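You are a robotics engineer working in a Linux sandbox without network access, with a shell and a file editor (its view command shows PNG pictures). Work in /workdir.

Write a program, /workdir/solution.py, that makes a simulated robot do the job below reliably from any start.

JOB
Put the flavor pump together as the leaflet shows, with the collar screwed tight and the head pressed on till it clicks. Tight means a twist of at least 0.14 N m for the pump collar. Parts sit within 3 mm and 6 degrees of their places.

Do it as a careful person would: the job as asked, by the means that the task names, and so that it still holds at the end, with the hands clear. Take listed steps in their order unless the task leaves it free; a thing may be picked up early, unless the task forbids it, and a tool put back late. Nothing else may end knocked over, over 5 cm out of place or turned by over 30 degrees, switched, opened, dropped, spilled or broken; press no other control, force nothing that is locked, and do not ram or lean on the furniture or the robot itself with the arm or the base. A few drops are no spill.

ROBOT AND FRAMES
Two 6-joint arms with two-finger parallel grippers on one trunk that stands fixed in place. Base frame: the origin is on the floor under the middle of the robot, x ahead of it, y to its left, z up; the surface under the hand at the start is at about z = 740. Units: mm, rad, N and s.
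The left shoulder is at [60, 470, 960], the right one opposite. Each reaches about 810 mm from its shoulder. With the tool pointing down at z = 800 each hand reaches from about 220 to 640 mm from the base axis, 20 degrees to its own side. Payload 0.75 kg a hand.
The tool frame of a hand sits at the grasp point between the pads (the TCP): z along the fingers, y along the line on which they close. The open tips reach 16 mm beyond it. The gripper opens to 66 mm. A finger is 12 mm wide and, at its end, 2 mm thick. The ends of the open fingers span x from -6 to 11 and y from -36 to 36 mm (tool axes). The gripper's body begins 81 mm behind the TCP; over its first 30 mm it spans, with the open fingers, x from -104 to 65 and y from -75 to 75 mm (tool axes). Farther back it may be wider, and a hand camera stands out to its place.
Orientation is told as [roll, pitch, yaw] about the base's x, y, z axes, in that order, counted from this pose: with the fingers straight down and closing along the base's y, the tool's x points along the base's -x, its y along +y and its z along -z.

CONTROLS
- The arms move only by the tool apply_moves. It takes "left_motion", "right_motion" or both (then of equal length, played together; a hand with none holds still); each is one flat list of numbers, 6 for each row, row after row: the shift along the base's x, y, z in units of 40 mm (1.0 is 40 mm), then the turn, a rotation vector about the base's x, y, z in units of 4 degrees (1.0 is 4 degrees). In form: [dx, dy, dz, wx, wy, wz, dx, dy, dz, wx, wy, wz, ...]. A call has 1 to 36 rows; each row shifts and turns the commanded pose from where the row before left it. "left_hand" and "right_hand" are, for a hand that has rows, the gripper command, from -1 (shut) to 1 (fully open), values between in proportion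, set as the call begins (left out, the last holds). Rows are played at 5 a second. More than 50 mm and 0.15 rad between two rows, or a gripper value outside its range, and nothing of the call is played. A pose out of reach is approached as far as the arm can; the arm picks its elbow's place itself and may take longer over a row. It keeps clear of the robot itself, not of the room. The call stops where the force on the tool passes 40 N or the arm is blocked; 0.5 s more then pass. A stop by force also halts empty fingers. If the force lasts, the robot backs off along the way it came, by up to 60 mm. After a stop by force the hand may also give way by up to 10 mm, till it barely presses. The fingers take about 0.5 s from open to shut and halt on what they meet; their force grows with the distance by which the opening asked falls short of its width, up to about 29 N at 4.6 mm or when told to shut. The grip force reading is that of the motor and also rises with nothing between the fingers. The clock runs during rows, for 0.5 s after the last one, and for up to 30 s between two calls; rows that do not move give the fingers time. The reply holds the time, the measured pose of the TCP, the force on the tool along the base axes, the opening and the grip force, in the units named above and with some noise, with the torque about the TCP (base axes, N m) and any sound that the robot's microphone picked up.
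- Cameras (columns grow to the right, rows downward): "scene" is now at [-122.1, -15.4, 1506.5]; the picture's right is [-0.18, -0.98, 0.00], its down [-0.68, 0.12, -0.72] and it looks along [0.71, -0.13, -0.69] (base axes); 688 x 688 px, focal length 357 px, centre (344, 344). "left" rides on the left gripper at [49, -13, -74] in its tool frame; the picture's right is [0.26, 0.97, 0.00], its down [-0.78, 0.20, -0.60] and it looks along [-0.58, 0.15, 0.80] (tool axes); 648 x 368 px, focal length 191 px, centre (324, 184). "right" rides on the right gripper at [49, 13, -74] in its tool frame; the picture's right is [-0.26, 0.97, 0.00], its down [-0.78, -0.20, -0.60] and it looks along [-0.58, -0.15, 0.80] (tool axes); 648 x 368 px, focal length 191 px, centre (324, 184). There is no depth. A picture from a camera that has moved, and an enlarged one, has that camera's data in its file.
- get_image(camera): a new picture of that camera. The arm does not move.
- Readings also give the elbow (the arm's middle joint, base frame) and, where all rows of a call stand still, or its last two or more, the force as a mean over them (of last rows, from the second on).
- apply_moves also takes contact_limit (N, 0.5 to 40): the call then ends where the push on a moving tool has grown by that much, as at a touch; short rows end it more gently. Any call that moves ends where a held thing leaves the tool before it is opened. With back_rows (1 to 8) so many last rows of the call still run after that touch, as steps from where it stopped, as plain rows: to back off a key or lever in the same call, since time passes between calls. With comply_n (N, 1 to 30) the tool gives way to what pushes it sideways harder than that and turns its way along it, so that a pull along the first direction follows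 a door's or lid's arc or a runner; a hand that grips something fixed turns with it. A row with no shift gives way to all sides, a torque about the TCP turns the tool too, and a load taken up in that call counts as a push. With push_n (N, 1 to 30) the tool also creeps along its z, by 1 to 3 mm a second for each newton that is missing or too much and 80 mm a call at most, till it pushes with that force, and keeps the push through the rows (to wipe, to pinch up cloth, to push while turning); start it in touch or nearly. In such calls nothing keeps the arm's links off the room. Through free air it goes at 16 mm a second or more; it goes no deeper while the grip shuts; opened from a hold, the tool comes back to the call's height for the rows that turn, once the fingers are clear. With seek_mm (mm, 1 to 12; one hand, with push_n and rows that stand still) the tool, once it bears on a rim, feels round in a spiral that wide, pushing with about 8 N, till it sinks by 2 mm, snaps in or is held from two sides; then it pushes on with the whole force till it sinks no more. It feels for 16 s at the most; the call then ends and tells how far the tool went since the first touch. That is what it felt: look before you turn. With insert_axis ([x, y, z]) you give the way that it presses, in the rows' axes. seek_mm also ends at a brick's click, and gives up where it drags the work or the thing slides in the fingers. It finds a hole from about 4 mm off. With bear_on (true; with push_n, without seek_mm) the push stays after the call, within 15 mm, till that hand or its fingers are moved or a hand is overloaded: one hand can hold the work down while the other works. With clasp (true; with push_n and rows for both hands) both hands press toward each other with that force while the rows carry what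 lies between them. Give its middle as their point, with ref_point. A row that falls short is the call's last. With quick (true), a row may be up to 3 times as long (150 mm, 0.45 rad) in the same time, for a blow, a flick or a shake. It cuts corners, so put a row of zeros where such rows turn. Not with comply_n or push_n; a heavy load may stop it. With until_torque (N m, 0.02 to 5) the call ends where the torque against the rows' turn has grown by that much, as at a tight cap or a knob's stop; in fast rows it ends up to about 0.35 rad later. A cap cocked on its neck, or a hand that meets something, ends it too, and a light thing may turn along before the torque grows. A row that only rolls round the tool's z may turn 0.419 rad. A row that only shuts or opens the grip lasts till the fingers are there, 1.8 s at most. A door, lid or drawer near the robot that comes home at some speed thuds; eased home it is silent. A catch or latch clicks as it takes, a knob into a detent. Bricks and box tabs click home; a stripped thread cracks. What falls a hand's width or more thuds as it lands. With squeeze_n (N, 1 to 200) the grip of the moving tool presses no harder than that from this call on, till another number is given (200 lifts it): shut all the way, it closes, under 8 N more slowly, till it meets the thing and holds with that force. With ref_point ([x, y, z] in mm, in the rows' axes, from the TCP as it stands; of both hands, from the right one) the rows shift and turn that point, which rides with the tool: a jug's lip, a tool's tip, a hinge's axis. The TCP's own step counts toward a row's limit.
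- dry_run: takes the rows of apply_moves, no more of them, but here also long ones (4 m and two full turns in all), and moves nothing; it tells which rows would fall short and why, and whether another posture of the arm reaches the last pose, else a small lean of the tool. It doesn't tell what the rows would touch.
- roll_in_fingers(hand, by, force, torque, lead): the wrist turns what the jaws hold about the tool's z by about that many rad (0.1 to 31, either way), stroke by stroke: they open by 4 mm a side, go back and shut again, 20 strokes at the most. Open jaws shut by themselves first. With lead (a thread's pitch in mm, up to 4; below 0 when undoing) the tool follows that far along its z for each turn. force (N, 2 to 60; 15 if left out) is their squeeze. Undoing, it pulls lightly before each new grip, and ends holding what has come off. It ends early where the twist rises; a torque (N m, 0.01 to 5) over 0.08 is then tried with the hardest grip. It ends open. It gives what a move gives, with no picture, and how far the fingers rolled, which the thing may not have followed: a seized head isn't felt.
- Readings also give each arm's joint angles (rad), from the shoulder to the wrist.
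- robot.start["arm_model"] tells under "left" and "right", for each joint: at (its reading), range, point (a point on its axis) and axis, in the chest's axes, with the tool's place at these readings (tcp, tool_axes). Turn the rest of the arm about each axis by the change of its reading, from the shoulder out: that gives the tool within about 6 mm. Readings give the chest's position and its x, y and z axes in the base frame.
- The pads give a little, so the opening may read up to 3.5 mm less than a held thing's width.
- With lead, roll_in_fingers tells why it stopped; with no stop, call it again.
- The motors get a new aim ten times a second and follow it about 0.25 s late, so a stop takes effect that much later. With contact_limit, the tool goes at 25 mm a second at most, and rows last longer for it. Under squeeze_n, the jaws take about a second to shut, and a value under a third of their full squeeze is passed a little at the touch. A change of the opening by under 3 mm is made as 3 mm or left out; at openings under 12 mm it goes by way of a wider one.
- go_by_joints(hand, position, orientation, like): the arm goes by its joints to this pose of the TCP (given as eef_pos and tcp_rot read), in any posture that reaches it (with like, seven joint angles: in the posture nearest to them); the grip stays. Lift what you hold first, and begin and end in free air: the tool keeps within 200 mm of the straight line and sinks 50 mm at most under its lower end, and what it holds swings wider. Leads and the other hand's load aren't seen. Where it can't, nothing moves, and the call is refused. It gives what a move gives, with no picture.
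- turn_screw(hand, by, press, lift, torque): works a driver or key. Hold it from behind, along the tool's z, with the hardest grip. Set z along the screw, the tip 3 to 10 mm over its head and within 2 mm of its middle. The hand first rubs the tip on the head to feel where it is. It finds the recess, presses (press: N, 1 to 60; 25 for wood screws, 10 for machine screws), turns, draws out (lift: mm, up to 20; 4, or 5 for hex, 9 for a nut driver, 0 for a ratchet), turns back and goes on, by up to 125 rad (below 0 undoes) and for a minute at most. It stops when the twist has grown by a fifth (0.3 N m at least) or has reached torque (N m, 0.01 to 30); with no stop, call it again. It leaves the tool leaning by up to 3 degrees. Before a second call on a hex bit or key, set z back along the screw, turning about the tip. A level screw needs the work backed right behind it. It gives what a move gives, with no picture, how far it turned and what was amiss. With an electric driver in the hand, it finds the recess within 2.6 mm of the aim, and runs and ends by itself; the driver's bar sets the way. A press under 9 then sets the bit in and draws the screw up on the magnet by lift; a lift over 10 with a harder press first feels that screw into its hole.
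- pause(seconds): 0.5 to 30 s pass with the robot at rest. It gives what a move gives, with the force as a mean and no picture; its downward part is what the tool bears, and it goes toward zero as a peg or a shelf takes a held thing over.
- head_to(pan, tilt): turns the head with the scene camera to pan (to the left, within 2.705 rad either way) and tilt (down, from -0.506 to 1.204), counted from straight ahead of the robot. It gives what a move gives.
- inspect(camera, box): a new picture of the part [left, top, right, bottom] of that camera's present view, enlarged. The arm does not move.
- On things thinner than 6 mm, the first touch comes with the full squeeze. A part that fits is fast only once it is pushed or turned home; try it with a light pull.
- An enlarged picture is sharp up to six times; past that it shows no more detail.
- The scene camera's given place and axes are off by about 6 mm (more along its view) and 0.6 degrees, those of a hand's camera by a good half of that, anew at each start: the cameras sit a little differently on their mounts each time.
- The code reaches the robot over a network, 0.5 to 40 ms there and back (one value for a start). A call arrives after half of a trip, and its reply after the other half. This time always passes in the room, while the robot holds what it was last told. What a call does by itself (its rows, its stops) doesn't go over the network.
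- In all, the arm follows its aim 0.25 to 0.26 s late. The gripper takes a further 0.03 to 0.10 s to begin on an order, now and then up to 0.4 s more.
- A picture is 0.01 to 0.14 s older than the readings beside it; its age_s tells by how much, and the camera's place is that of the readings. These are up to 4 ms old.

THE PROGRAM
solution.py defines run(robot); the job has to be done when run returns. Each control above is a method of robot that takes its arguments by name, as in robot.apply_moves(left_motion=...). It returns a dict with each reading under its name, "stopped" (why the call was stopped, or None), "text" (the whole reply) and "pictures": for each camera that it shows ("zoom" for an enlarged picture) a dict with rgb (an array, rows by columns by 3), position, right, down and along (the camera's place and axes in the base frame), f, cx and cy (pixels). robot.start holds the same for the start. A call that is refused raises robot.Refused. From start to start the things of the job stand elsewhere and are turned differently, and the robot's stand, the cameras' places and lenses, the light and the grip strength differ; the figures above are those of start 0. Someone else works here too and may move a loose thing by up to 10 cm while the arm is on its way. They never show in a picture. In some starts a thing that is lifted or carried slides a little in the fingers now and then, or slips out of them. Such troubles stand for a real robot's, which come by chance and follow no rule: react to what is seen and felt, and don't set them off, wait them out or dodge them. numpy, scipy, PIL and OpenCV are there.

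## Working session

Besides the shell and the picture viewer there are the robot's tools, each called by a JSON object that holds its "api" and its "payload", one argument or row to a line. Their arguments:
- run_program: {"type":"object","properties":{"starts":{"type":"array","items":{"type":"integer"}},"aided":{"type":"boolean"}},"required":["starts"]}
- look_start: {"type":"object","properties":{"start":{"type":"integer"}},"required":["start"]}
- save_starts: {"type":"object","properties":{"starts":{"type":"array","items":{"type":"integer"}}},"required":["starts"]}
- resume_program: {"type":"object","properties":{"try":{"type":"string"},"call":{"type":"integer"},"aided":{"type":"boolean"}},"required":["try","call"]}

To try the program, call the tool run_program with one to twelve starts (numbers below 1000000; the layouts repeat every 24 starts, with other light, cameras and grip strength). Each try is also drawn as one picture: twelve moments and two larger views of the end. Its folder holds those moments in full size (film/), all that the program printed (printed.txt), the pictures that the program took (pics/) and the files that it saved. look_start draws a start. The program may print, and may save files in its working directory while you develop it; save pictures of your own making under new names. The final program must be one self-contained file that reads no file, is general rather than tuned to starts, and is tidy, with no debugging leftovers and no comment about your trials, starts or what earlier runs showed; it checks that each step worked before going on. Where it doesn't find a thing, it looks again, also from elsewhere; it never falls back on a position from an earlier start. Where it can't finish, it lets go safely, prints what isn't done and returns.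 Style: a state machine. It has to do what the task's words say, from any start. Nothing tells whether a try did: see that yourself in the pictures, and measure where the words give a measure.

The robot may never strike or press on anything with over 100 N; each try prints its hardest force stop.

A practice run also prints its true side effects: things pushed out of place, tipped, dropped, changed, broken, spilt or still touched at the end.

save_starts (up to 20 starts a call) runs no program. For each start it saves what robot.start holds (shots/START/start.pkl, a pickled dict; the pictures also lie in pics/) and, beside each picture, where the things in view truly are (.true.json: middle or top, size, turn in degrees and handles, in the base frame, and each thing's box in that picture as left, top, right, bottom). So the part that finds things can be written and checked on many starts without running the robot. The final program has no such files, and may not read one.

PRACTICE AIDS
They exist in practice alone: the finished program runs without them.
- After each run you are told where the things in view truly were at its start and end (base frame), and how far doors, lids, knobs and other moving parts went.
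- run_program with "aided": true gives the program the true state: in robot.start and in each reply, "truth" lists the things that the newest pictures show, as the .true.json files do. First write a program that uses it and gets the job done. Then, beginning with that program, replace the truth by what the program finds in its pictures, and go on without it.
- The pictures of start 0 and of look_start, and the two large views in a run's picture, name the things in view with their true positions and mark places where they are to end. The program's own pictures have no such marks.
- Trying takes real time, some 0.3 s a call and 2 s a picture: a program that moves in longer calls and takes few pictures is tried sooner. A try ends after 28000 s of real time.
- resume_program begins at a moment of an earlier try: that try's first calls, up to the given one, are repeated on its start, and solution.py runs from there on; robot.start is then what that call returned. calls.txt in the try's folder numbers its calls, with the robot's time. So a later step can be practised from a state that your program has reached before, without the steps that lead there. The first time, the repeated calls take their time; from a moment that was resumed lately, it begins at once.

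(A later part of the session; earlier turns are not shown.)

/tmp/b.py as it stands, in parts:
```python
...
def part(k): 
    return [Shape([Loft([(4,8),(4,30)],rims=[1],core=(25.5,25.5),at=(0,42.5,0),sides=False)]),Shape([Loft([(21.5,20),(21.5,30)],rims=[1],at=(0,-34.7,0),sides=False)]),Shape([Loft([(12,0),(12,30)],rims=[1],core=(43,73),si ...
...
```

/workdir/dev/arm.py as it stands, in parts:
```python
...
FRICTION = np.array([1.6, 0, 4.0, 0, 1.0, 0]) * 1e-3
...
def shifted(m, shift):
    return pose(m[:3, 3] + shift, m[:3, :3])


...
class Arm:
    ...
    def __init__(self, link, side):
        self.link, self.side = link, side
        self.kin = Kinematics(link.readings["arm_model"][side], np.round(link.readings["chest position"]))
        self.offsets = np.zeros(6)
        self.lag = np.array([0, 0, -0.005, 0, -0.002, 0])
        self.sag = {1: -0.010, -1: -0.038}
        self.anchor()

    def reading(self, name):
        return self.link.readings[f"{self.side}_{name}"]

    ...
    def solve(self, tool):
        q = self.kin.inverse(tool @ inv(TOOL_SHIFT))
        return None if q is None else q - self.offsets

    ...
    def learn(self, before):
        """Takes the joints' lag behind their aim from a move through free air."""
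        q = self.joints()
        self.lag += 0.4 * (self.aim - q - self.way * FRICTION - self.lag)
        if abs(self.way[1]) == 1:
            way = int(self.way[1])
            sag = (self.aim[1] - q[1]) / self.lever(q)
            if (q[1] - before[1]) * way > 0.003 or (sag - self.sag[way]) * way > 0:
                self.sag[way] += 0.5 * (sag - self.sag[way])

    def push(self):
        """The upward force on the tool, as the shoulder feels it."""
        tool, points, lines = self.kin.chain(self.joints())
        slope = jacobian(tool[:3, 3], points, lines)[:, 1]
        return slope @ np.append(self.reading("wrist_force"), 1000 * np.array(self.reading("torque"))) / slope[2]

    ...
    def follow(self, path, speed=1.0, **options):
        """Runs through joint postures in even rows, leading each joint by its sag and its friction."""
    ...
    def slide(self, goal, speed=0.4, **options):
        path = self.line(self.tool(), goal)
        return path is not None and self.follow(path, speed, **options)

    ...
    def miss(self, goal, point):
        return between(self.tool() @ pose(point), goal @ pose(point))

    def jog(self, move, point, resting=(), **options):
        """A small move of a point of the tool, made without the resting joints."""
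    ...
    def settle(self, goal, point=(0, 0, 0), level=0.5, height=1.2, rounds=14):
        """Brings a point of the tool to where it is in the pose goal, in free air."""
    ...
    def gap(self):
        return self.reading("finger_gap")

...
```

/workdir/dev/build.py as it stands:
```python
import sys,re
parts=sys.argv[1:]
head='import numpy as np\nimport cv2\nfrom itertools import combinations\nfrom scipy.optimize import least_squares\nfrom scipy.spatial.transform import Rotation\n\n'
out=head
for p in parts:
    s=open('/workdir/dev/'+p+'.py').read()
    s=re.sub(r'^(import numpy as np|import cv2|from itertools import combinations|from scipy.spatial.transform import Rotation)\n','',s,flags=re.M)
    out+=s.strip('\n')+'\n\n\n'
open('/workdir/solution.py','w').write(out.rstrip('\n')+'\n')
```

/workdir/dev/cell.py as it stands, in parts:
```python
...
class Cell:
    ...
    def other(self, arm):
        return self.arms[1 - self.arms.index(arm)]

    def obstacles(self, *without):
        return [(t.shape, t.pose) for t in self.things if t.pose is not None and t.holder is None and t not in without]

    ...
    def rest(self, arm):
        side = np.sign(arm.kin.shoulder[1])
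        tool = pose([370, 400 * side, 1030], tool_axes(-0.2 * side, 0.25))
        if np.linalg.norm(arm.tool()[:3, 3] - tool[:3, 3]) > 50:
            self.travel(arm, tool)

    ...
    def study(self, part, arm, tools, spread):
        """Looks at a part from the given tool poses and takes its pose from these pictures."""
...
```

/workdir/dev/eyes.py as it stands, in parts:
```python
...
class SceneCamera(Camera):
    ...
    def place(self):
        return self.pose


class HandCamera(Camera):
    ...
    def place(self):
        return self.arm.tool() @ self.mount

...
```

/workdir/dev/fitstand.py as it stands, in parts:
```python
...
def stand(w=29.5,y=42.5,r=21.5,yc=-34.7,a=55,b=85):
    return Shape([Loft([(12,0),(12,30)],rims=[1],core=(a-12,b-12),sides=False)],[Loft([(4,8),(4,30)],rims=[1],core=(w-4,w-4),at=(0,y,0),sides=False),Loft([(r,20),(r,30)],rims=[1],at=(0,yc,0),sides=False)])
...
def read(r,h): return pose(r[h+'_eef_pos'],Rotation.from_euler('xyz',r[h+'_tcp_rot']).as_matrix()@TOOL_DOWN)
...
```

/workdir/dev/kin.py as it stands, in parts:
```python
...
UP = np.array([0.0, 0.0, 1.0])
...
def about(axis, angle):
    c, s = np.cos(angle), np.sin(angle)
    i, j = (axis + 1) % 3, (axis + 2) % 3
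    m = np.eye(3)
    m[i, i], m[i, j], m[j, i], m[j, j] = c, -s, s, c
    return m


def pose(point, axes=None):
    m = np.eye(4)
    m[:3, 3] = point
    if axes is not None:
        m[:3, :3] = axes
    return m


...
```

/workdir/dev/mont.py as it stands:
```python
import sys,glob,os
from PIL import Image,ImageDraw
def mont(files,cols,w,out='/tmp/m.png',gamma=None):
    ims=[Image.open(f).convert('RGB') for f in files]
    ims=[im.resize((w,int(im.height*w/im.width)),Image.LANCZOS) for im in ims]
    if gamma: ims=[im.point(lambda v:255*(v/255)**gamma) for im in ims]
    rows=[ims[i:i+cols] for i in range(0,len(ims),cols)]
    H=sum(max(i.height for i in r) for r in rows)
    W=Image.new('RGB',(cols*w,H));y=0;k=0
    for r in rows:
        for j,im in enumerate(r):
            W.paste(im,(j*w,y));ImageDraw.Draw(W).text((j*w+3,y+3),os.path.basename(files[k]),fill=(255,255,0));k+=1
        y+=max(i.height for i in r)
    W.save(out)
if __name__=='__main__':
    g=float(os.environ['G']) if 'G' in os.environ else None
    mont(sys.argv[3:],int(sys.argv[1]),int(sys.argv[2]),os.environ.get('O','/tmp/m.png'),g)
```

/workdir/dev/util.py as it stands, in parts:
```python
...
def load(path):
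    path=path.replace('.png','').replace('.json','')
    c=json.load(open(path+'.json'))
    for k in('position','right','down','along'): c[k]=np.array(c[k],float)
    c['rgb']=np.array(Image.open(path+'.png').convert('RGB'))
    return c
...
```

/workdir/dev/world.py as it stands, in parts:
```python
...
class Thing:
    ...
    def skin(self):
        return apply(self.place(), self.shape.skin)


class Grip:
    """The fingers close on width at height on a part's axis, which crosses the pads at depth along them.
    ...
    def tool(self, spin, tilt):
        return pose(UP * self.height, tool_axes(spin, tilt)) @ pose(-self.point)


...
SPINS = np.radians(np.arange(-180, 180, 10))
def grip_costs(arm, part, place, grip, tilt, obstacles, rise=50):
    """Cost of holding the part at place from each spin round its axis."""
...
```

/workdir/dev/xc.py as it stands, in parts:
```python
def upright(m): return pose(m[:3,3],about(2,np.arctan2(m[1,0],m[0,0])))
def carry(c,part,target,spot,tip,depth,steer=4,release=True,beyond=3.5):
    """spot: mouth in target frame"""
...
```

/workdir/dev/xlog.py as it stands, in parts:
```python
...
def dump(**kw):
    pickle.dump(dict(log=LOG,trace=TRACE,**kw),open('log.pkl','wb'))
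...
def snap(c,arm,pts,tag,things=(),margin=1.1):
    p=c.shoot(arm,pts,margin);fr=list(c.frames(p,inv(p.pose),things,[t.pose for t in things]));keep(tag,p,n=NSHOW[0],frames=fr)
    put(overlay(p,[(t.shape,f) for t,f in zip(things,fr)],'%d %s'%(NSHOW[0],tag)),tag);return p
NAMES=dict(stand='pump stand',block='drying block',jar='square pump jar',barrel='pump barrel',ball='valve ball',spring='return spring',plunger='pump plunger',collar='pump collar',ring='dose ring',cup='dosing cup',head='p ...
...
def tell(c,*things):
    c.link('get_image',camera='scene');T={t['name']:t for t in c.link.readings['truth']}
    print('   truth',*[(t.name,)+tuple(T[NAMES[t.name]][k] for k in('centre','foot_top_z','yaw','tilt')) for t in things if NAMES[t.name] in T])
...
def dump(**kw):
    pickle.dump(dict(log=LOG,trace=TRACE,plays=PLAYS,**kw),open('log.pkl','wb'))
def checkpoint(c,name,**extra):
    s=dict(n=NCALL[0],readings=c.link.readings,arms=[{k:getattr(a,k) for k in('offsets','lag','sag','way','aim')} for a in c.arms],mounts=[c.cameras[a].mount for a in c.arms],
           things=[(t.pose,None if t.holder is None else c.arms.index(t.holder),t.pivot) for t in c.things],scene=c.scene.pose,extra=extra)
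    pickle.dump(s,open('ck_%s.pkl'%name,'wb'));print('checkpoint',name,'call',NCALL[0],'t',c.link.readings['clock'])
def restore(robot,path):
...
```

View /tmp/m.png

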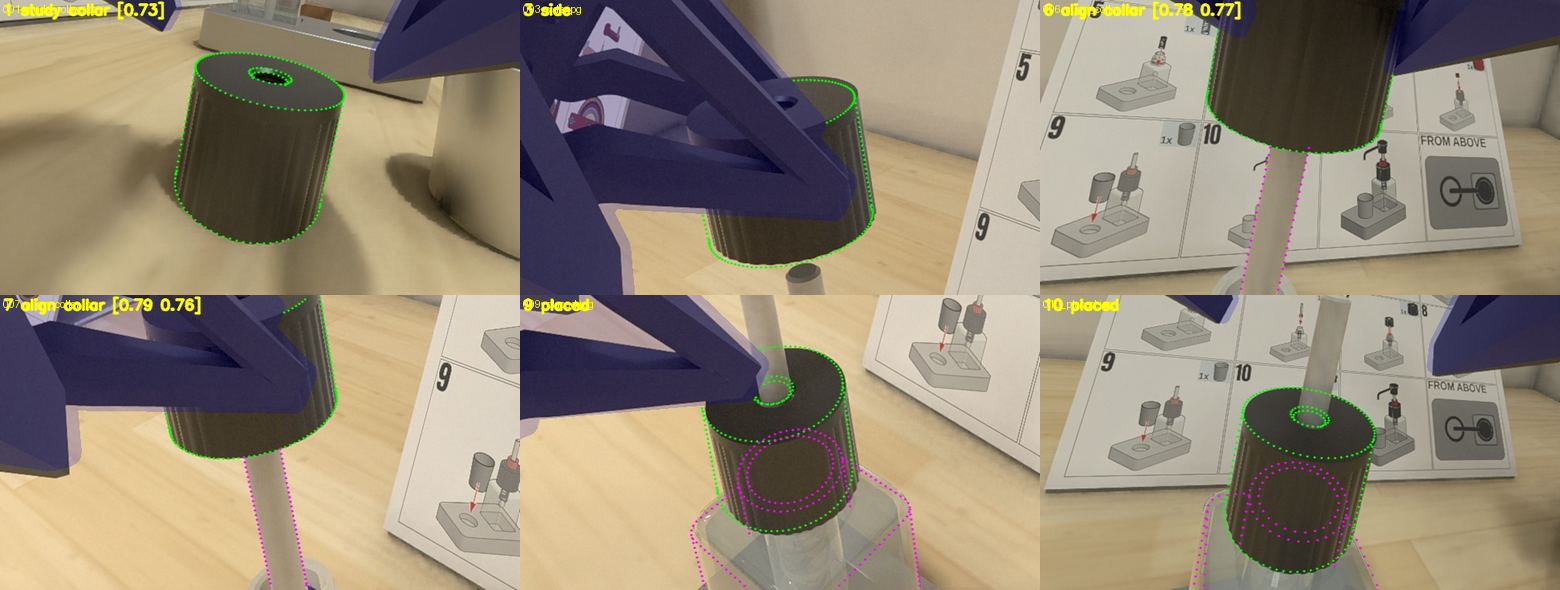

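```bash
cd /workdir/dev; cat > x17.py <<'E'
def run(robot):
    c=restore(robot,'/workdir/runs/020_start0/ck_collar.pkl')
    try:
        L,arm=c.arms;part=c.collar
        c.rest(L)
        part.pose=upright(c.barrel.pose@pose(UP*87));part.pose[:3,:3]=np.eye(3)
        grip=Grip(20,45,4);tilt=np.radians(50)
        cost=grip_costs(arm,part,part.pose,grip,tilt,c.obstacles(part,c.plunger,c.barrel),10)
        print([(int(np.degrees(s)),round(v,1)) for s,v in zip(SPINS,cost) if np.isfinite(v)])
        mid=SPINS[np.argmin(cost)]
        if arm.gap()<60: arm.grip(66)
        T=lambda s:part.pose@grip.tool(s,tilt)
        part.pivot=pose(UP*17)
        c.study(part,arm,[shifted(T(mid),UP*25-T(mid)[:3,2]*50),shifted(T(mid),-T(mid)[:3,2]*25)],[3,3,2,.01,.01,1e-6]);part.pose[:3,:3]=np.eye(3)
        sw=np.radians(28)
        def arc(a,b,dz=0): return [arm.solve(shifted(T(s),UP*dz)) for s in np.linspace(a,b,int(abs(a-b)/0.05)+2)[1:]]
        arm.slide(T(mid));arm.follow(arc(mid,mid+sw),0.7)
        for k in range(20):
            arm.settle(T(mid+sw),grip.point,1.0,2.5,6)
            g=arm.grip(0,squeeze_n=200);m0=arm.miss(T(mid+sw),grip.point)
            out=[]
            for a,b in zip(np.linspace(sw,-sw,5),np.linspace(sw,-sw,5)[1:]):
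                arm.follow(arc(mid+a,mid+b,-2.5),0.6)
                m=arm.miss(T(mid+b),grip.point)
                out.append('[%.2f|%.0f %.0f %.0f|%.1f]'%(arm.reading('torque')[2],*m[:3],np.degrees(m[5])))
                if 'sound' in c.link.text or 'heard' in c.link.text: print(c.link.text[-200:])
            arm.grip(58)
            c.link('get_image',camera='right');U={t['name']:t for t in c.link.readings['truth']}
            print(k,g,*out,*[(U[NAMES[n]]['centre'],U[NAMES[n]]['yaw'],U[NAMES[n]]['tilt']) for n in('collar','jar','stand') if NAMES[n] in U])
            if NAMES['collar'] in U:
                part.pose[2,3]=U[NAMES['collar']]['centre'][2]-17
            arm.follow(arc(mid-sw,mid+sw),0.8)
            if k in(7,11,13): checkpoint(c,'s%d'%k)
    finally: dump()
E
python3 build.py kin vis arm shapes eyes world cell xlog xc x17
```

```text
(no output)
```

{"api": "resume_program", "payload": {
  "try": "020_start0",
  "call": 473,
  "aided": true
}}

```text
start 0: the program crashed; ended at 1136 s after 236 calls; force stops 30, the hardest at 48 N; side effects: none; picture: runs/021_start0/film.png
truly, at the start (base frame, mm): pump stand middle [537.0, 1.0, 755.0], turned -89.0 degrees; square pump jar middle [621.0, 121.0, 792.0], turned -82.0 degrees; pump barrel middle [565.0, -218.0, 801.0], turned -62.0 degrees; return spring middle [589.0, -262.0, 781.0], turned -62.0 degrees; pump plunger middle [610.0, -302.0, 800.0], turned -62.0 degrees; dose ring middle [406.0, -75.0, 747.0], turned -78.0 degrees; dosing cup middle [458.0, 155.0, 766.0], turned -104.0 degrees; pump collar middle [537.0, 179.0, 757.0], turned -117.0 degrees; pump head middle [383.0, -293.0, 754.0], turned -10.0 degrees; hub cap middle [468.0, 445.0, 748.0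], turned -90.0 degrees; drying block middle [598.0, -279.0, 757.0], turned -62.0 degrees; crank grip middle [543.0, 460.0, 760.0], turned -90.0 degrees; wing nut middle [463.0, 515.0, 750.0], turned -20.0 degrees
truly, at the end (base frame, mm): pump stand middle [528.0, -27.0, 755.0], turned -71.0 degrees; square pump jar middle [584.0, 124.0, 768.0], turned 95.0 degrees; pump barrel middle [582.0, 139.0, 767.0], turned -72.0 degrees; pump plunger middle [576.0, 215.0, 767.0], turned 12.0 degrees; dose ring middle [406.0, -75.0, 747.0], turned -78.0 degrees; dosing cup middle [458.0, 155.0, 766.0], turned -104.0 degrees; pump collar middle [579.0, 185.0, 768.0], turned -175.0 degrees; pump head middle [383.0, -293.0, 754.0], turned -10.0 degrees; flavor pump leaflet middle [804.0, -91.0, 873.0], turned -92.0 degrees; drying block middle [596.0, -280.0, 757.0], turned -61.0 degrees; hub cap middle [468.0, 445.0, 748.0], turned -90.0 degrees; wing nut middle [463.0, 515.0, 750.0], turned -20.0 degrees; crank grip middle [543.0, 460.0, 760.0], turned -90.0 degrees; wing nut middle [463.0, 590.0, 750.0], turned -70.0 degrees; churn crank middle [545.0, 562.0, 754.0], turned -85.0 degrees; churn bridge middle [628.0, 515.0, 746.0], turned -93.0 degrees
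 768.0], -175.0, 90) ([584.0, 124.0, 768.0], 95.0, 90) ([534.0, -15.0, 755.0], -79.0, 0)
checkpoint s7 call 616 t 934.6
8 0.0 [-0.17|4 -4 -3|7.5] [-0.37|3 -5 -3|-7.8] [-0.48|1 -4 -3|-20.9] [-0.21|-4 4 1|-24.0] ([579.0, 185.0, 768.0], -175.0, 90) ([584.0, 124.0, 768.0], 95.0, 90) ([535.0, -14.0, 755.0], -78.0, 0)
9 0.0 [-0.24|-7 4 -3|9.9] [-0.14|-4 3 -1|-7.4] [0.20|-2 8 6|-2.5] [-0.21|-7 7 6|-6.2] ([579.0, 185.0, 768.0], -175.0, 90) ([584.0, 124.0, 768.0], 95.0, 90) ([537.0, -14.0, 755.0], -78.0, 0)
10 0.0 [0.07|2 -0 8|-8.4] [0.12|-2 3 8|-3.0] [0.50|-9 11 6|-3.4] [-0.10|-10 7 4|-12.6] ([579.0, 185.0, 768.0], -175.0, 90) ([584.0, 124.0, 768.0], 95.0, 90) ([539.0, -15.0, 755.0], -75.0, 0)
11 0.0 [-0.21|8 -2 5|-8.3] [0.07|0 6 7|-3.1] [0.28|-3 9 7|-4.0] [-0.42|-6 9 5|-9.8] ([579.0, 185.0, 768.0], -175.0, 90) ([584.0, 124.0, 768.0], 95.0, 90) ([536.0, -19.0, 755.0], -73.0, 0)
checkpoint s11 call 692 t 1086.9
Traceback (most recent call last):
  File "solution.py", line 1228, in run
    arm.follow(arc(mid+a,mid+b,-2.5),0.6)
    ~~~~~~~~~~^^^^^^^^^^^^^^^^^^^^^^^^^^^
  File "solution.py", line 542, in follow
    return self.play([*rows, rows[-1]], **options)
           ~~~~~~~~~^^^^^^^^^^^^^^^^^^^^^^^^^^^^^^
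  File "solution.py", line 1152, in _played
    ok=_play(self,aims,**kw)
  File "solution.py", line 522, in play
    self.anchor()
    ~~~~~~~~~~~^^
  File "solution.py", line 480, in anchor
    self.link("go_by_joints", hand=self.side, position=tool[:3, 3].tolist(), like=self.reading("joint angles"),
    ~~~~~~~~~^^^^^^^^^^^^^^^^^^^^^^^^^^^^^^^^^^^^^^^^^^^^^^^^^^^^^^^^^^^^^^^^^^^^^^^^^^^^^^^^^^^^^^^^^^^^^^^^^^
  File "solution.py", line 1147, in _logged
    r=_call(self,control,**kw);self.text=r.get('text','');self.last=r
  File "solution.py", line 437, in __call__
    reply = getattr(self.robot, control)(**arguments)
Refused: it found no way there; nothing moved
```

```bash
cd /workdir; head -c 3000 runs/021_start0/printed.txt
```

```text
[(10, np.float64(7.4)), (20, np.float64(3.0)), (29, np.float64(3.3)), (40, np.float64(4.7)), (50, np.float64(4.0)), (59, np.float64(2.7)), (70, np.float64(4.9)), (80, np.float64(17.7))]
  0 study collar [0.74] [-0.5 -1.8  1.  -0.2 -0.2 -0. ]
  1 study collar [0.73 0.67] [-0.2 -0.1  0.1  0.1 -0.1 -0. ]
0 44.0 [0.05|-2 -1 2|-0.2] [0.10|-2 -3 1|-0.4] [0.03|-4 -2 2|-0.2] [0.07|-3 0 2|0.7] ([578.0, 2.0, 863.0], -115.0, 0) ([578.0, 2.0, 800.0], -88.0, 0) ([537.0, 1.0, 755.0], -89.0, 0)
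1 43.3 [0.11|-3 -5 -5|-0.1] [0.08|-5 -7 -5|-0.3] [0.03|-6 -5 -5|0.3] [0.05|-7 -3 -5|1.1] ([578.0, 1.0, 862.0], -169.0, 0) ([578.0, 2.0, 800.0], -89.0, 0) ([537.0, 1.0, 755.0], -89.0, 0)
2 42.9 [0.15|-11 -6 -41|0.4] [0.11|-12 -7 -40|0.4] [0.02|-12 -7 -35|0.4] [0.08|-15 -10 -33|-0.3] ([595.0, 12.0, 884.0], 137.0, 0) ([595.0, 12.0, 822.0], -91.0, 0) ([537.0, 1.0, 755.0], -89.0, 0)
3 0.0 [0.08|5 2 34|-0.2] [0.02|5 1 34|-0.1] [-0.04|5 2 34|-0.2] [0.05|6 4 43|-0.1] ([579.0, 185.0, 768.0], -175.0, 90) ([584.0, 124.0, 768.0], 95.0, 90) ([537.0, 1.0, 755.0], -89.0, 0)
4 33.4 [0.55|2 20 -4|0.1] [0.25|4 17 -3|0.4] [-0.43|5 19 -4|-11.9] [-0.49|4 18 -4|-23.4] ([579.0, 185.0, 768.0], -175.0, 90) ([584.0, 124.0, 768.0], 95.0, 90) ([528.0, -10.0, 755.0], -87.0, 0)
5 0.0 [-0.08|4 14 8|0.4] [0.22|4 5 6|-4.5] [0.20|1 7 6|-4.2] [0.59|-5 9 6|-4.9] ([579.0, 185.0, 768.0], -175.0, 90) ([584.0, 124.0, 768.0], 95.0, 90) ([531.0, -10.0, 755.0], -85.0, 0)
6 0.0 [0.03|-9 8 8|10.7] [0.25|-0 5 4|-4.4] [0.13|1 7 6|-3.2] [0.49|-5 7 6|-4.4] ([579.0, 185.0, 768.0], -175.0, 90) ([584.0, 124.0, 768.0], 95.0, 90) ([536.0, -5.0, 755.0], -83.0, 0)
7 0.0 [-0.17|4 5 6|-8.8] [0.36|1 8 6|-5.4] [0.18|-1 11 6|-4.6] [0.89|-8 12 7|-5.5] ([579.0, 185.0, 768.0], -175.0, 90) ([584.0, 124.0, 768.0], 95.0, 90) ([534.0, -15.0, 755.0], -79.0, 0)
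checkpoint s7 call 616 t 934.6
8 0.0 [-0.17|4 -4 -3|7.5] [-0.37|3 -5 -3|-7.8] [-0.48|1 -4 -3|-20.9] [-0.21|-4 4 1|-24.0] ([579.0, 185.0, 768.0], -175.0, 90) ([584.0, 124.0, 768.0], 95.0, 90) ([535.0, -14.0, 755.0], -78.0, 0)
9 0.0 [-0.24|-7 4 -3|9.9] [-0.14|-4 3 -1|-7.4] [0.20|-2 8 6|-2.5] [-0.21|-7 7 6|-6.2] ([579.0, 185.0, 768.0], -175.0, 90) ([584.0, 124.0, 768.0], 95.0, 90) ([537.0, -14.0, 755.0], -78.0, 0)
10 0.0 [0.07|2 -0 8|-8.4] [0.12|-2 3 8|-3.0] [0.50|-9 11 6|-3.4] [-0.10|-10 7 4|-12.6] ([579.0, 185.0, 768.0], -175.0, 90) ([584.0, 124.0, 768.0], 95.0, 90) ([539.0, -15.0, 755.0], -75.0, 0)
11 0.0 [-0.21|8 -2 5|-8.3] [0.07|0 6 7|-3.1] [0.28|-3 9 7|-4.0] [-0.42|-6 9 5|-9.8] ([579.0, 185.0, 768.0], -175.0, 90) ([584.0, 124.0, 768.0], 95.0, 90) ([536.0, -19.0, 755.0], -73.0, 0)
checkpoint s11 call 692 t 1086.9
Traceback (most recent call last):
  File "solution.py", line 1228, in run
    arm.follow(arc(mid+a,mid+b,-2.5),0.6)
    ~~~~~~~~~~^^^^^^^^^^^^^^^^^^^^^^^^^^
```

```bash
cd /workdir; cat > dev/plays.py <<'E'
import pickle,numpy as np,sys
np.set_printoptions(precision=1,suppress=True,linewidth=190,formatter={'float':lambda v:'%5.0f'%v})
d=pickle.load(open('/workdir/runs/%s/log.pkl'%sys.argv[1],'rb'))
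P=[p for p in d['plays'] if p['side'][0]==sys.argv[2]];lo,hi=map(int,sys.argv[3:5])
for a,b in zip(P,P[1:]):
    if lo<=b['n']<=hi:
        print(b['n'],'%2d'%b['rows'],'q',100*b['q'],'lag',1e3*(b['aim']-b['q']),'p %.1f %.1f %.1f'%tuple(b['tool'][:3,3]),'F',np.array(b['force']),'tz %.2f g %.0f'%(b['torque'][2],b['gap']),*[l[:60] for l in b['text'].split('\n') if not l.startswith(('left_','right_','clock','chest','head')) and 'allow' not in l])
E
python3 dev/plays.py 021_start0 r 488 520
```

```text
488  2 q [   57   116    50    79   101  -122] lag [   -5   -23   -35     2    11    11] p 576.3 -7.0 870.0 F [    6     4    -1] tz 0.06 g 66
489  5 q [   57   116    50    79   101  -122] lag [   -3   -20   -38     1    10    12] p 576.5 -7.8 871.1 F [   -2    -2    -1] tz -0.05 g 44
490 13 q [   61   100    83    79    71  -113] lag [    3   -40   -10     1    -5     3] p 578.0 -6.4 870.5 F [    7     4    -0] tz 0.05 g 44
491 14 q [   67    91   100    66    46   -86] lag [    1   -44     2    11   -13    -3] p 578.1 -3.6 871.3 F [    4     2    -0] tz 0.10 g 44
492 20 q [   73    87   108    23    29   -27] lag [    5   -41    -4   -30   -10    36] p 579.0 -4.8 870.7 F [    6     4    -2] tz 0.03 g 44
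493 25 q [   80    88   107   -50    33    63] lag [    3   -11   -24   -12     2    10] p 578.5 -6.5 870.7 F [   -3    -5     0] tz 0.07 g 44
494  2 q [   80    88   106   -49    34    62] lag [    3   -16   -16   -19    -5    17] p 578.8 -5.7 872.4 F [   -4    -5    -2] tz 0.07 g 44
495  5 q [   80    88   105   -51    34    64] lag [    2   -16    -7    -2   -10     3] p 580.8 -5.2 875.9 F [   -2    -4     1] tz 0.04 g 58
498 50 q [   57   117    47    79   103  -121] lag [   -5    13   -57    -2    22    19] p 576.9 -6.2 876.6 F [   -6    -4     1] tz -0.04 g 58
499  2 q [   57   118    47    78   104  -121] lag [   -5     4   -45    -1     7    16] p 574.4 -7.4 866.1 F [    3     2     0] tz 0.07 g 58
500  2 q [   57   118    46    78   103  -120] lag [   -3   -24   -43     0     8    14] p 578.7 -7.5 874.8 F [    9     5    -2] tz 0.06 g 58
501  2 q [   57   118    49    79   102  -121] lag [   -1    -4   -60    -5    22    16] p 574.7 -7.6 861.3 F [   -3    -1    -1] tz -0.06 g 58
502  2 q [   57   117    46    78   103  -120] lag [   -4   -21   -51     3    15    15] p 577.6 -6.5 876.2 F [    8     4    -1] tz 0.06 g 58
503  2 q [   57   117    47    78   103  -121] lag [   -4     6   -50     3    12    16] p 576.5 -6.9 874.7 F [    2     1     0] tz 0.07 g 58
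504  2 q [   57   117    50    79   102  -122] lag [   -4    12   -76    -4    23    24] p 575.3 -7.7 866.6 F [   -3    -2    -0] tz -0.01 g 58
505  2 q [   57   117    47    79   103  -121] lag [   -4    -9   -51    -5    13    23] p 576.7 -6.2 875.1 F [    6     4    -1] tz 0.07 g 58
506  5 q [   57   117    48    79   102  -121] lag [   -4    -7   -58    -5    19    21] p 577.0 -6.5 874.1 F [    3     3     0] tz -0.03 g 43
507 14 q [   61   101    81    80    72  -112] lag [   -2   -41    -6    -1    -5    -3] p 579.0 -1.6 874.9 F [    6     2     0] tz 0.11 g 43
508 15 q [   67    92    98    67    46   -86] lag [   -1   -43     2    13   -13   -10] p 580.3 -0.1 875.5 F [    5     2    -1] tz 0.08 g 43
509 21 q [   73    88   106    22    29   -25] lag [    3   -37    -7   -14   -10    16] p 581.5 -2.1 875.1 F [    3     2    -3] tz 0.03 g 43
510 26 q [   80    88   105   -52    33    66] lag [    1    -7   -23     2     3    -1] p 581.8 -3.1 875.1 F [   -3    -3     1] tz 0.05 g 43
511  2 q [   80    88   105   -52    33    65] lag [    1    -8   -23    -1     2     2] p 581.8 -3.3 875.1 F [   -3    -4     1] tz 0.06 g 43
512  5 q [   80    89   104   -53    33    67] lag [    1   -10   -20    14     1   -15] p 582.9 -3.4 875.5 F [   -2    -1     1] tz -0.06 g 58
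515 51 q [   57   116    38    77   107  -117] lag [   -2    35    14    11   -14   -14] p 582.6 -4.0 915.8 F [  -12    -8     4] tz -0.02 g 58
516  2 q [   57   118    47    79   105  -122] lag [   -2    48   -37    -0     7    12] p 573.7 -9.3 866.3 F [   -7    -3     5] tz 0.06 g 58
517  2 q [   57   118    45    79   104  -121] lag [    3    58   -27     2     0    11] p 578.8 -6.9 881.6 F [  -18   -10     6] tz -0.04 g 58
519  2 q [   57   117    44    79   104  -121] lag [   -1    25    -2     1    -4     0] p 579.2 -3.9 888.1 F [  -15    -8     4] tz -0.08 g 58
520  5 q [   57   117    44    80   103  -122] lag [    0    23     2   -11     1     5] p 580.0 -2.7 889.7 F [   -9    -6     9] tz -0.12 g 43
```

```bash
cd /workdir/dev; python3 - <<'E'
s=open('arm.py').read()
s=s.replace("        self.lag += 0.4 * (self.aim - q - self.way * FRICTION - self.lag)\n","        self.lag = np.clip(self.lag + 0.4 * (self.aim - q - self.way * FRICTION - self.lag), -0.018, 0.012)\n")
s=s.replace("                self.sag[way] += 0.5 * (sag - self.sag[way])\n","                self.sag[way] = np.clip((sag + self.sag[way]) / 2, SAG[way] - 0.012, SAG[way] + 0.012)\n")
s=s.replace("self.sag = {1: -0.010, -1: -0.038}","self.sag = dict(SAG)").replace("SLACK =","SAG = {1: -0.009, -1: -0.038}\nSLACK =")
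open('arm.py','w').write(s)
s=open('x17.py').read()
s=s.replace("mid=SPINS[np.argmin(cost)]","mid=np.radians(42)").replace("        print([(int","        #print([(int")
s=s.replace("            arm.follow(arc(mid-sw,mid+sw),0.8)","            if abs(m[2])>10 or abs(U[NAMES['stand']]['yaw']+89)>20: break\n            arm.follow(arc(mid-sw,mid+sw),1.2)").replace("-2.5),0.6)","-2.5),0.9)").replace("k in(7,11,13)","k in(7,9,11,13,15)")
s=s.replace("*[(U[NAMES[n]]['centre'],U[NAMES[n]]['yaw'],U[NAMES[n]]['tilt']) for n in('collar','jar','stand') if NAMES[n] in U])","*['%s z%.0f y%.0f t%.0f'%(n[0],U[NAMES[n]]['centre'][2],U[NAMES[n]]['yaw'],U[NAMES[n]]['tilt']) for n in('collar','jar','stand') if NAMES[n] in U])")
s=s.replace("if 'sound' in c.link.text or 'heard' in c.link.text: print(c.link.text[-200:])","out+=[l for l in c.link.text.split('\\n') if not l.startswith(('left_','right_','clock','chest','head')) and 'allow' not in l]")
open('x17.py','w').write(s)
E
python3 build.py kin vis arm shapes eyes world cell xlog xc x17
```

```text
(no output)
```

{"api": "resume_program", "payload": {
  "try": "020_start0",
  "call": 473,
  "aided": true
}}

```text
start 0: the program ran to its end; ended at 1000 s after 169 calls; force stops 0; side effects: none; picture: runs/022_start0/film.png
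truly, at the start (base frame, mm): pump stand middle [537.0, 1.0, 755.0], turned -89.0 degrees; square pump jar middle [621.0, 121.0, 792.0], turned -82.0 degrees; pump barrel middle [565.0, -218.0, 801.0], turned -62.0 degrees; return spring middle [589.0, -262.0, 781.0], turned -62.0 degrees; pump plunger middle [610.0, -302.0, 800.0], turned -62.0 degrees; dose ring middle [406.0, -75.0, 747.0], turned -78.0 degrees; dosing cup middle [458.0, 155.0, 766.0], turned -104.0 degrees; pump collar middle [537.0, 179.0, 757.0], turned -117.0 degrees; pump head middle [383.0, -293.0, 754.0], turned -10.0 degrees; hub cap middle [468.0, 445.0, 748.0], turned -90.0 degrees; drying block middle [598.0, -279.0, 757.0], turned -62.0 degrees; crank grip middle [543.0, 460.0, 760.0], turned -90.0 degrees; wing nut middle [463.0, 515.0, 750.0], turned -20.0 degrees
truly, at the end (base frame, mm): pump stand middle [536.0, -2.0, 755.0], turned -93.0 degrees; square pump jar middle [578.0, -4.0, 800.0], turned -94.0 degrees; pump barrel middle [578.0, -4.0, 814.0], turned -101.0 degrees; pump plunger middle [578.0, -4.0, 886.0], turned -123.0 degrees; dose ring middle [406.0, -75.0, 747.0], turned -78.0 degrees; dosing cup middle [458.0, 155.0, 766.0], turned -104.0 degrees; pump collar middle [578.0, -4.0, 856.0], turned -65.0 degrees; pump head middle [383.0, -293.0, 754.0], turned -10.0 degrees; flavor pump leaflet middle [804.0, -91.0, 873.0], turned -92.0 degrees; drying block middle [596.0, -280.0, 757.0], turned -61.0 degrees; hub cap middle [468.0, 445.0, 748.0], turned -90.0 degrees; wing nut middle [463.0, 515.0, 750.0], turned -20.0 degrees; crank grip middle [543.0, 460.0, 760.0], turned -90.0 degrees; wing nut middle [463.0, 590.0, 750.0], turned -70.0 degrees; churn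 crank middle [545.0, 562.0, 754.0], turned -85.0 degrees; churn bridge middle [628.0, 515.0, 746.0], turned -93.0 degrees
  0 study collar [0.72] [-0.2 -2.8  1.1 -0.3 -0.2 -0. ]
  1 study collar [0.71 0.74] [-0.2 -0.1  0.   0.  -0.2  0. ]
0 42.9 [0.10|0 -1 -1|-0.1] [0.00|1 -0 -1|-0.5] [0.09|1 -1 -1|-0.4] [0.08|2 -2 -0|-1.1] c z863 y-115 t0 j z800 y-89 t0 s z755 y-89 t0
1 43.6 [0.04|1 -0 0|-0.7] [-0.01|0 -0 0|-0.7] [0.10|1 -1 -0|-0.5] [0.11|2 -1 0|-0.5] c z862 y-170 t0 j z800 y-90 t0 s z755 y-89 t0
2 44.0 [0.07|0 -2 -1|-0.2] [0.02|0 -1 -0|-0.3] [0.07|1 -1 -1|0.1] [0.03|2 -2 -0|-0.5] c z862 y135 t0 j z800 y-90 t0 s z755 y-89 t0
3 43.8 [0.01|0 -2 -1|-0.4] [0.03|-1 -1 -2|-0.0] [0.10|0 -1 -2|-0.2] [0.11|1 -2 -1|-0.6] c z861 y80 t0 j z800 y-89 t0 s z755 y-89 t0
4 42.9 [0.08|-1 -2 -2|-0.2] [0.03|-2 -1 -3|-0.2] [0.09|-1 -1 -3|-0.4] [0.10|-0 -2 -3|-0.8] c z861 y26 t0 j z800 y-88 t0 s z755 y-89 t0
5 42.5 [-0.05|0 -1 -3|-0.2] [0.04|-1 -1 -3|0.1] [0.11|-1 -2 -3|-0.5] [0.09|0 -2 -3|-0.4] c z860 y-30 t0 j z800 y-89 t0 s z755 y-89 t0
6 42.9 [0.09|-1 -3 -4|-0.1] [0.00|-1 -1 -3|-0.1] [0.10|-1 -2 -3|-0.2] [0.08|-1 -3 -3|-0.4] c z860 y-85 t0 j z800 y-88 t0 s z755 y-89 t0
7 43.6 [0.04|-0 -1 -2|-0.2] [0.04|-1 -1 -2|-0.1] [0.10|0 -2 -2|-0.6] [0.09|0 -1 -2|-0.5] c z859 y-140 t0 j z800 y-88 t0 s z755 y-89 t0
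checkpoint s7 call 566 t 824.5
8 44.0 [0.04|1 -1 3|-0.1] [0.02|0 -1 3|-0.1] [0.07|1 -1 3|-0.4] [0.13|2 -2 3|-0.5] c z858 y165 t0 j z800 y-90 t0 s z755 y-89 t0
9 43.6 [0.09|-1 -2 -2|-0.6] [0.02|0 -1 -2|-0.2] [0.06|0 -1 -2|-0.8] [0.08|1 -2 -1|-0.8] c z858 y111 t0 j z800 y-90 t0 s z755 y-89 t0
checkpoint s9 call 592 t 879.9
10 42.9 [0.08|-0 -1 -2|-0.1] [0.03|-1 -0 -2|-0.1] [0.07|-1 -1 -2|-0.2] [0.12|0 -1 -2|-0.5] c z857 y57 t0 j z800 y-88 t0 s z755 y-89 t0
11 42.5 [0.07|-1 -3 -7|-0.7] [0.01|-2 -2 -7|-0.4] [0.12|-2 -1 -7|-0.8] [0.07|-1 -1 -7|-0.4] c z857 y1 t0 j z800 y-90 t0 s z755 y-89 t0
checkpoint s11 call 612 t 930.0
12 42.7 [0.06|-0 -2 -3|-0.1] [0.01|-1 -1 -3|-0.3] [0.13|-0 -2 -3|-0.7] [0.33|0 -3 -3|-1.2] c z856 y-55 t0 j z800 y-90 t0 s z755 y-89 t0
13 43.6 [0.51|0 -3 -2|-1.8] [0.47|-0 -2 -2|-1.1] [0.27|-2 0 -3|-0.6] [0.67|-4 1 -3|-1.4] c z856 y-64 t0 j z800 y-93 t0 s z755 y-93 t0
checkpoint s13 call 633 t 981.3
14 42.5 [0.56|-2 -4 -8|-1.0] [0.42|-4 -0 -9|-1.3] [0.56|-6 1 -10|-1.5] [0.57|-9 5 -10|-0.8] c z856 y-65 t0 j z800 y-94 t0 s z755 y-93 t0
```

```bash
cd /workdir/dev
cat > x18.py <<'E'
def run(robot):
    c=restore(robot,'/workdir/runs/022_start0/ck_s13.pkl')
    try:
        L,arm=c.arms
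        arm.slide(shifted(arm.tool(),UP*20-arm.tool()[:3,2]*50));c.rest(arm)
        c.stand.pose=c.stand.pose@pose([3,-1,0],about(2,np.radians(-4)))
        for t,z in((c.jar,8),(c.barrel,19),(c.collar,99),(c.plunger,109)): t.pose=c.stand.pose@pose([0,42.5,z])
        c.ball.pose=c.spring.pose=None
        carry(c,c.ring,c.plunger,[0,0,74],0,52)
        c.ring.pose=c.collar.pose@pose(UP*34)
        checkpoint(c,'ring')
        carry(c,c.cup,c.stand,[0,-34.7,30],0,14)
        c.cup.pose=c.stand.pose@pose([0,-34.7,20])
        checkpoint(c,'cup')
        c.plunger.pose[:3,:3]=c.stand.pose[:3,:3]
        plan=carry(c,c.head,c.plunger,[0,0,74],0,20,release=False)
        checkpoint(c,'headheld');arm=plan.arm
        tell(c,c.head,c.plunger,c.ring)
        for k in range(22):
            arm.jog(np.array([0,0,-2.5,0,0,0]),plan.grip.point)
            print(k,arm.tool()[:3,3],'%.1f'%arm.push(),arm.reading('wrist_force'),arm.gap(),[l for l in c.link.text.split('\n') if not l.startswith(('left_','right_','clock','chest','head')) and 'allow' not in l])
            if arm.push()>28: break
        tell(c,c.head,c.plunger,c.ring)
        snap(c,c.other(arm),c.head.skin(),'pressed',[c.head],1.6)
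        c.head.pose=c.head.place();c.head.holder=None
        arm.grip(55);arm.slide(shifted(arm.tool(),UP*45))
        tell(c,c.head,c.plunger,c.ring)
        snap(c,c.other(arm),c.head.skin(),'pressed',[c.head],1.6)
    finally: dump()
E
python3 build.py kin vis arm shapes eyes world cell xlog xc x18
```

```text
(no output)
```

{"api": "resume_program", "payload": {
  "try": "022_start0",
  "call": 633,
  "aided": true
}}

```text
start 0: the program ran to its end; ended at 1261 s after 231 calls; force stops 0; side effects: none; picture: runs/023_start0/film.png
truly, at the start (base frame, mm): pump stand middle [537.0, 1.0, 755.0], turned -89.0 degrees; square pump jar middle [621.0, 121.0, 792.0], turned -82.0 degrees; pump barrel middle [565.0, -218.0, 801.0], turned -62.0 degrees; return spring middle [589.0, -262.0, 781.0], turned -62.0 degrees; pump plunger middle [610.0, -302.0, 800.0], turned -62.0 degrees; dose ring middle [406.0, -75.0, 747.0], turned -78.0 degrees; dosing cup middle [458.0, 155.0, 766.0], turned -104.0 degrees; pump collar middle [537.0, 179.0, 757.0], turned -117.0 degrees; pump head middle [383.0, -293.0, 754.0], turned -10.0 degrees; hub cap middle [468.0, 445.0, 748.0], turned -90.0 degrees; drying block middle [598.0, -279.0, 757.0], turned -62.0 degrees; crank grip middle [543.0, 460.0, 760.0], turned -90.0 degrees; wing nut middle [463.0, 515.0, 750.0], turned -20.0 degrees
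truly, at the end (base frame, mm): pump stand middle [536.0, -1.0, 755.0], turned -93.0 degrees; square pump jar middle [579.0, -3.0, 800.0], turned -93.0 degrees; pump barrel middle [579.0, -3.0, 814.0], turned -99.0 degrees; pump plunger middle [578.0, -3.0, 886.0], turned -131.0 degrees; dose ring middle [578.0, -3.0, 880.0], turned -154.0 degrees; dosing cup middle [502.0, 0.0, 786.0], turned -74.0 degrees; pump collar middle [579.0, -3.0, 856.0], turned -64.0 degrees; pump head middle [543.0, -1.0, 921.0], turned -93.0 degrees; flavor pump leaflet middle [804.0, -91.0, 873.0], turned -92.0 degrees; drying block middle [596.0, -280.0, 757.0], turned -61.0 degrees; hub cap middle [468.0, 445.0, 748.0], turned -90.0 degrees; crank grip middle [543.0, 460.0, 760.0], turned -90.0 degrees
0, 786.0], [760.0, 812.0], -74.0, 0) ('stand', [536.0, -1.0, 755.0], [740.0, 770.0], -93.0, 0) ('stand', [536.0, -1.0, 755.0], [740.0, 770.0], -93.0, 0)
checkpoint cup call 766 t 1148.8
== head right cost 7.2 tilt 50 t 1148.8
  18 study head [0.8] [-1.8  0.3  2.  -0.1 -0.2 -0.9]
  19 study head [0.8  0.78] [ 0.2 -0.2  0.  -0.1 -0.2  0.2]
pick head miss [ 1.84 -0.39 -0.96] gap 31.7 28.6 [ 0.94 -0.46 -1.77]
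  23 align head [0.84 0.61 0.79 0.67] [-0.5 -0.   0.2 -0.2  0.1  0.2] [ 0.5 -0.9  0.2 -0.   0.   0. ]
  25 align head [0.77 0.68 0.79 0.66] [-0.3  0.1  0.1  0.  -0.1  0.1] [ 0.5 -0.3  0.  -0.  -0.1 -0. ]
sunk True left 15.52 [-3.0, -1.6, 4.2] gap 31.5
checkpoint headheld call 833 t 1233.2
   truth ('head', [548.0, -2.0, 933.0], [918.0, 949.0], -94.0, 1) ('plunger', [579.0, -3.0, 886.0], [848.0, 923.0], -132.0, 2) ('ring', [579.0, -3.0, 880.0], [873.0, 887.0], -154.0, 0)
0 [577.15 -10.44 949.64] 3.8 [-3.1, -2.7, 3.9] 31.5 []
1 [578.08  -9.93 949.61] 4.2 [-1.4, 1.7, 4.3] 31.5 []
2 [577.98  -9.73 949.01] 4.6 [-2.0, -1.7, 4.8] 31.5 []
3 [578.74  -9.45 948.96] 6.2 [0.4, 0.7, 6.4] 31.5 []
4 [578.79  -9.56 946.63] 7.2 [0.9, 1.6, 7.3] 31.5 []
5 [577.9   -8.42 945.71] 7.8 [-2.3, -2.4, 7.8] 31.5 []
6 [577.88  -8.28 945.73] 7.5 [1.1, 0.4, 7.7] 31.5 []
7 [578.75  -7.93 944.98] 9.5 [-3.4, -3.2, 9.6] 31.5 []
8 [578.94  -7.83 944.97] 10.1 [0.1, 0.3, 10.3] 31.5 []
9 [579.49  -7.75 944.54] 12.0 [-2.6, -2.5, 12.0] 31.5 []
10 [579.61  -7.55 944.42] 11.6 [0.7, 0.0, 11.8] 31.5 []
11 [579.84  -7.11 944.  ] 12.5 [0.8, 1.2, 12.7] 31.5 []
12 [580.16  -6.92 943.88] 13.6 [0.0, 0.8, 13.9] 31.5 []
13 [580.82  -7.18 942.92] 15.4 [-0.8, -1.0, 15.4] 31.5 []
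14 [580.76  -7.12 942.8 ] 15.2 [-2.6, -1.8, 15.3] 31.5 []
15 [580.76  -6.93 942.6 ] 16.1 [-2.2, -1.3, 16.4] 31.5 []
16 [581.25  -5.83 942.34] 16.8 [1.0, -0.1, 17.1] 31.5 []
17 [581.67  -5.41 942.32] 17.8 [-1.2, -0.6, 18.1] 31.5 []
18 [582.11  -4.9  941.98] 18.3 [-1.5, -1.1, 18.7] 31.5 []
19 [582.08  -5.18 941.6 ] 19.2 [-4.4, -4.3, 19.4] 31.5 []
20 [582.    -5.3  940.01] 18.3 [-1.1, -1.1, 18.7] 31.5 []
21 [582.11  -5.19 938.11] 19.2 [-1.1, -1.2, 19.7] 31.5 ['heard: snap']
   truth ('head', [552.0, 3.0, 924.0], [906.0, 941.0], -93.0, 4) ('plunger', [581.0, -1.0, 885.0], [847.0, 923.0], -132.0, 6) ('ring', [581.0, -1.0, 881.0], [873.0, 888.0], -153.0, 1)
   truth ('head', [543.0, -1.0, 921.0], [905.0, 938.0], -93.0, 3) ('plunger', [578.0, -3.0, 886.0], [849.0, 924.0], -131.0, 3) ('ring', [578.0, -3.0, 880.0], [873.0, 887.0], -154.0, 0)
```

```bash
cd /workdir; head -22 runs/023_start0/printed.txt | cut -c1-230; cd runs/023_start0/v; ls | tr '\n' ' '; python3 /workdir/dev/mont.py 3 520 002* 006* 017* 020* 024* 025* 026* 027* 028*
```

```text
== ring right cost 6.7 tilt 45 t 992.2
  0 study ring [0.88] [-0.9 -0.4  1.4  0.2 -0.   0. ]
  1 study ring [0.88 0.84] [ 0.3 -0.   0.   0.  -0.   0. ]
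pick ring miss [-0.4  -0.84  0.14] gap 19.6 28.5 [-0.51 -0.93  0.08]
  5 align ring [0.77 0.74 0.85 0.7 ] [-0.  -0.1 -0.2 -0.1  0.3  0. ] [-1.3 -0.3  2.2  0.1  0.3  0. ]
  7 align ring [0.77 0.67 0.88 0.73] [-0.  -0.   0.  -0.1 -0.1 -0. ] [ 0.  -0.4  0.1 -0.   0.1  0. ]
sunk True left 2.97 [-3.3, -3.7, 5.9] gap 19.6
   truth ('ring', [579.0, -3.0, 880.0], [873.0, 887.0], -155.0, 0) ('plunger', [578.0, -3.0, 886.0], [849.0, 923.0], -132.0, 0) ('stand', [536.0, -1.0, 755.0], [740.0, 770.0], -93.0, 0)
checkpoint ring call 700 t 1066.8
== cup left cost 2.6 tilt 35 t 1066.8
  9 study cup [0.65] [0.9 0.6 2.3 0.1 0.5 0. ]
  10 study cup [0.67 0.7 ] [-0.2  0.2  0.3  0.1  0.   0. ]
pick cup miss [ 0.94 -1.74  0.88] gap 43.3 8.6 [ 1.07 -1.76  0.81]
  14 align cup [0.77 0.43 0.76 0.59] [-0.5 -0.2  1.2  0.7 -0.   0. ] [-1.   0.1  2.1 -0.1  0.2 -0.1]
  16 align cup [0.8  0.45 0.68 0.6 ] [-0.1 -0.   0.2  0.   0.  -0. ] [-0.2 -0.2  0.4  0.   0.1  0.3]
sunk True left 6.28 [-2.9, 2.1, 4.7] gap 43.1
   truth ('cup', [502.0, 0.0, 786.0], [760.0, 812.0], -74.0, 0) ('stand', [536.0, -1.0, 755.0], [740.0, 770.0], -93.0, 0) ('stand', [536.0, -1.0, 755.0], [740.0, 770.0], -93.0, 0)
checkpoint cup call 766 t 1148.8
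== head right cost 7.2 tilt 50 t 1148.8
  18 study head [0.8] [-1.8  0.3  2.  -0.1 -0.2 -0.9]
  19 study head [0.8  0.78] [ 0.2 -0.2  0.  -0.1 -0.2  0.2]
pick head miss [ 1.84 -0.39 -0.96] gap 31.7 28.6 [ 0.94 -0.46 -1.77]
000_study_ring.jpg 001_study_ring.jpg 002_held.jpg 003_side.jpg 004_align_ring.jpg 005_align_ring.jpg 006_align_ring.jpg 007_align_ring.jpg 008_down.jpg 009_study_cup.jpg 010_study_cup.jpg 011_held.jpg 012_side.jpg 013_align_cup.jpg 014_align_cup.jpg 015_align_cup.jpg 016_align_cup.jpg 017_down.jpg 018_study_head.jpg 019_study_head.jpg 020_held.jpg 021_side.jpg 022_align_head.jpg 023_align_head.jpg 024_align_head.jpg 025_align_head.jpg 026_down.jpg 027_pressed.jpg 028_pressed.jpg 
```

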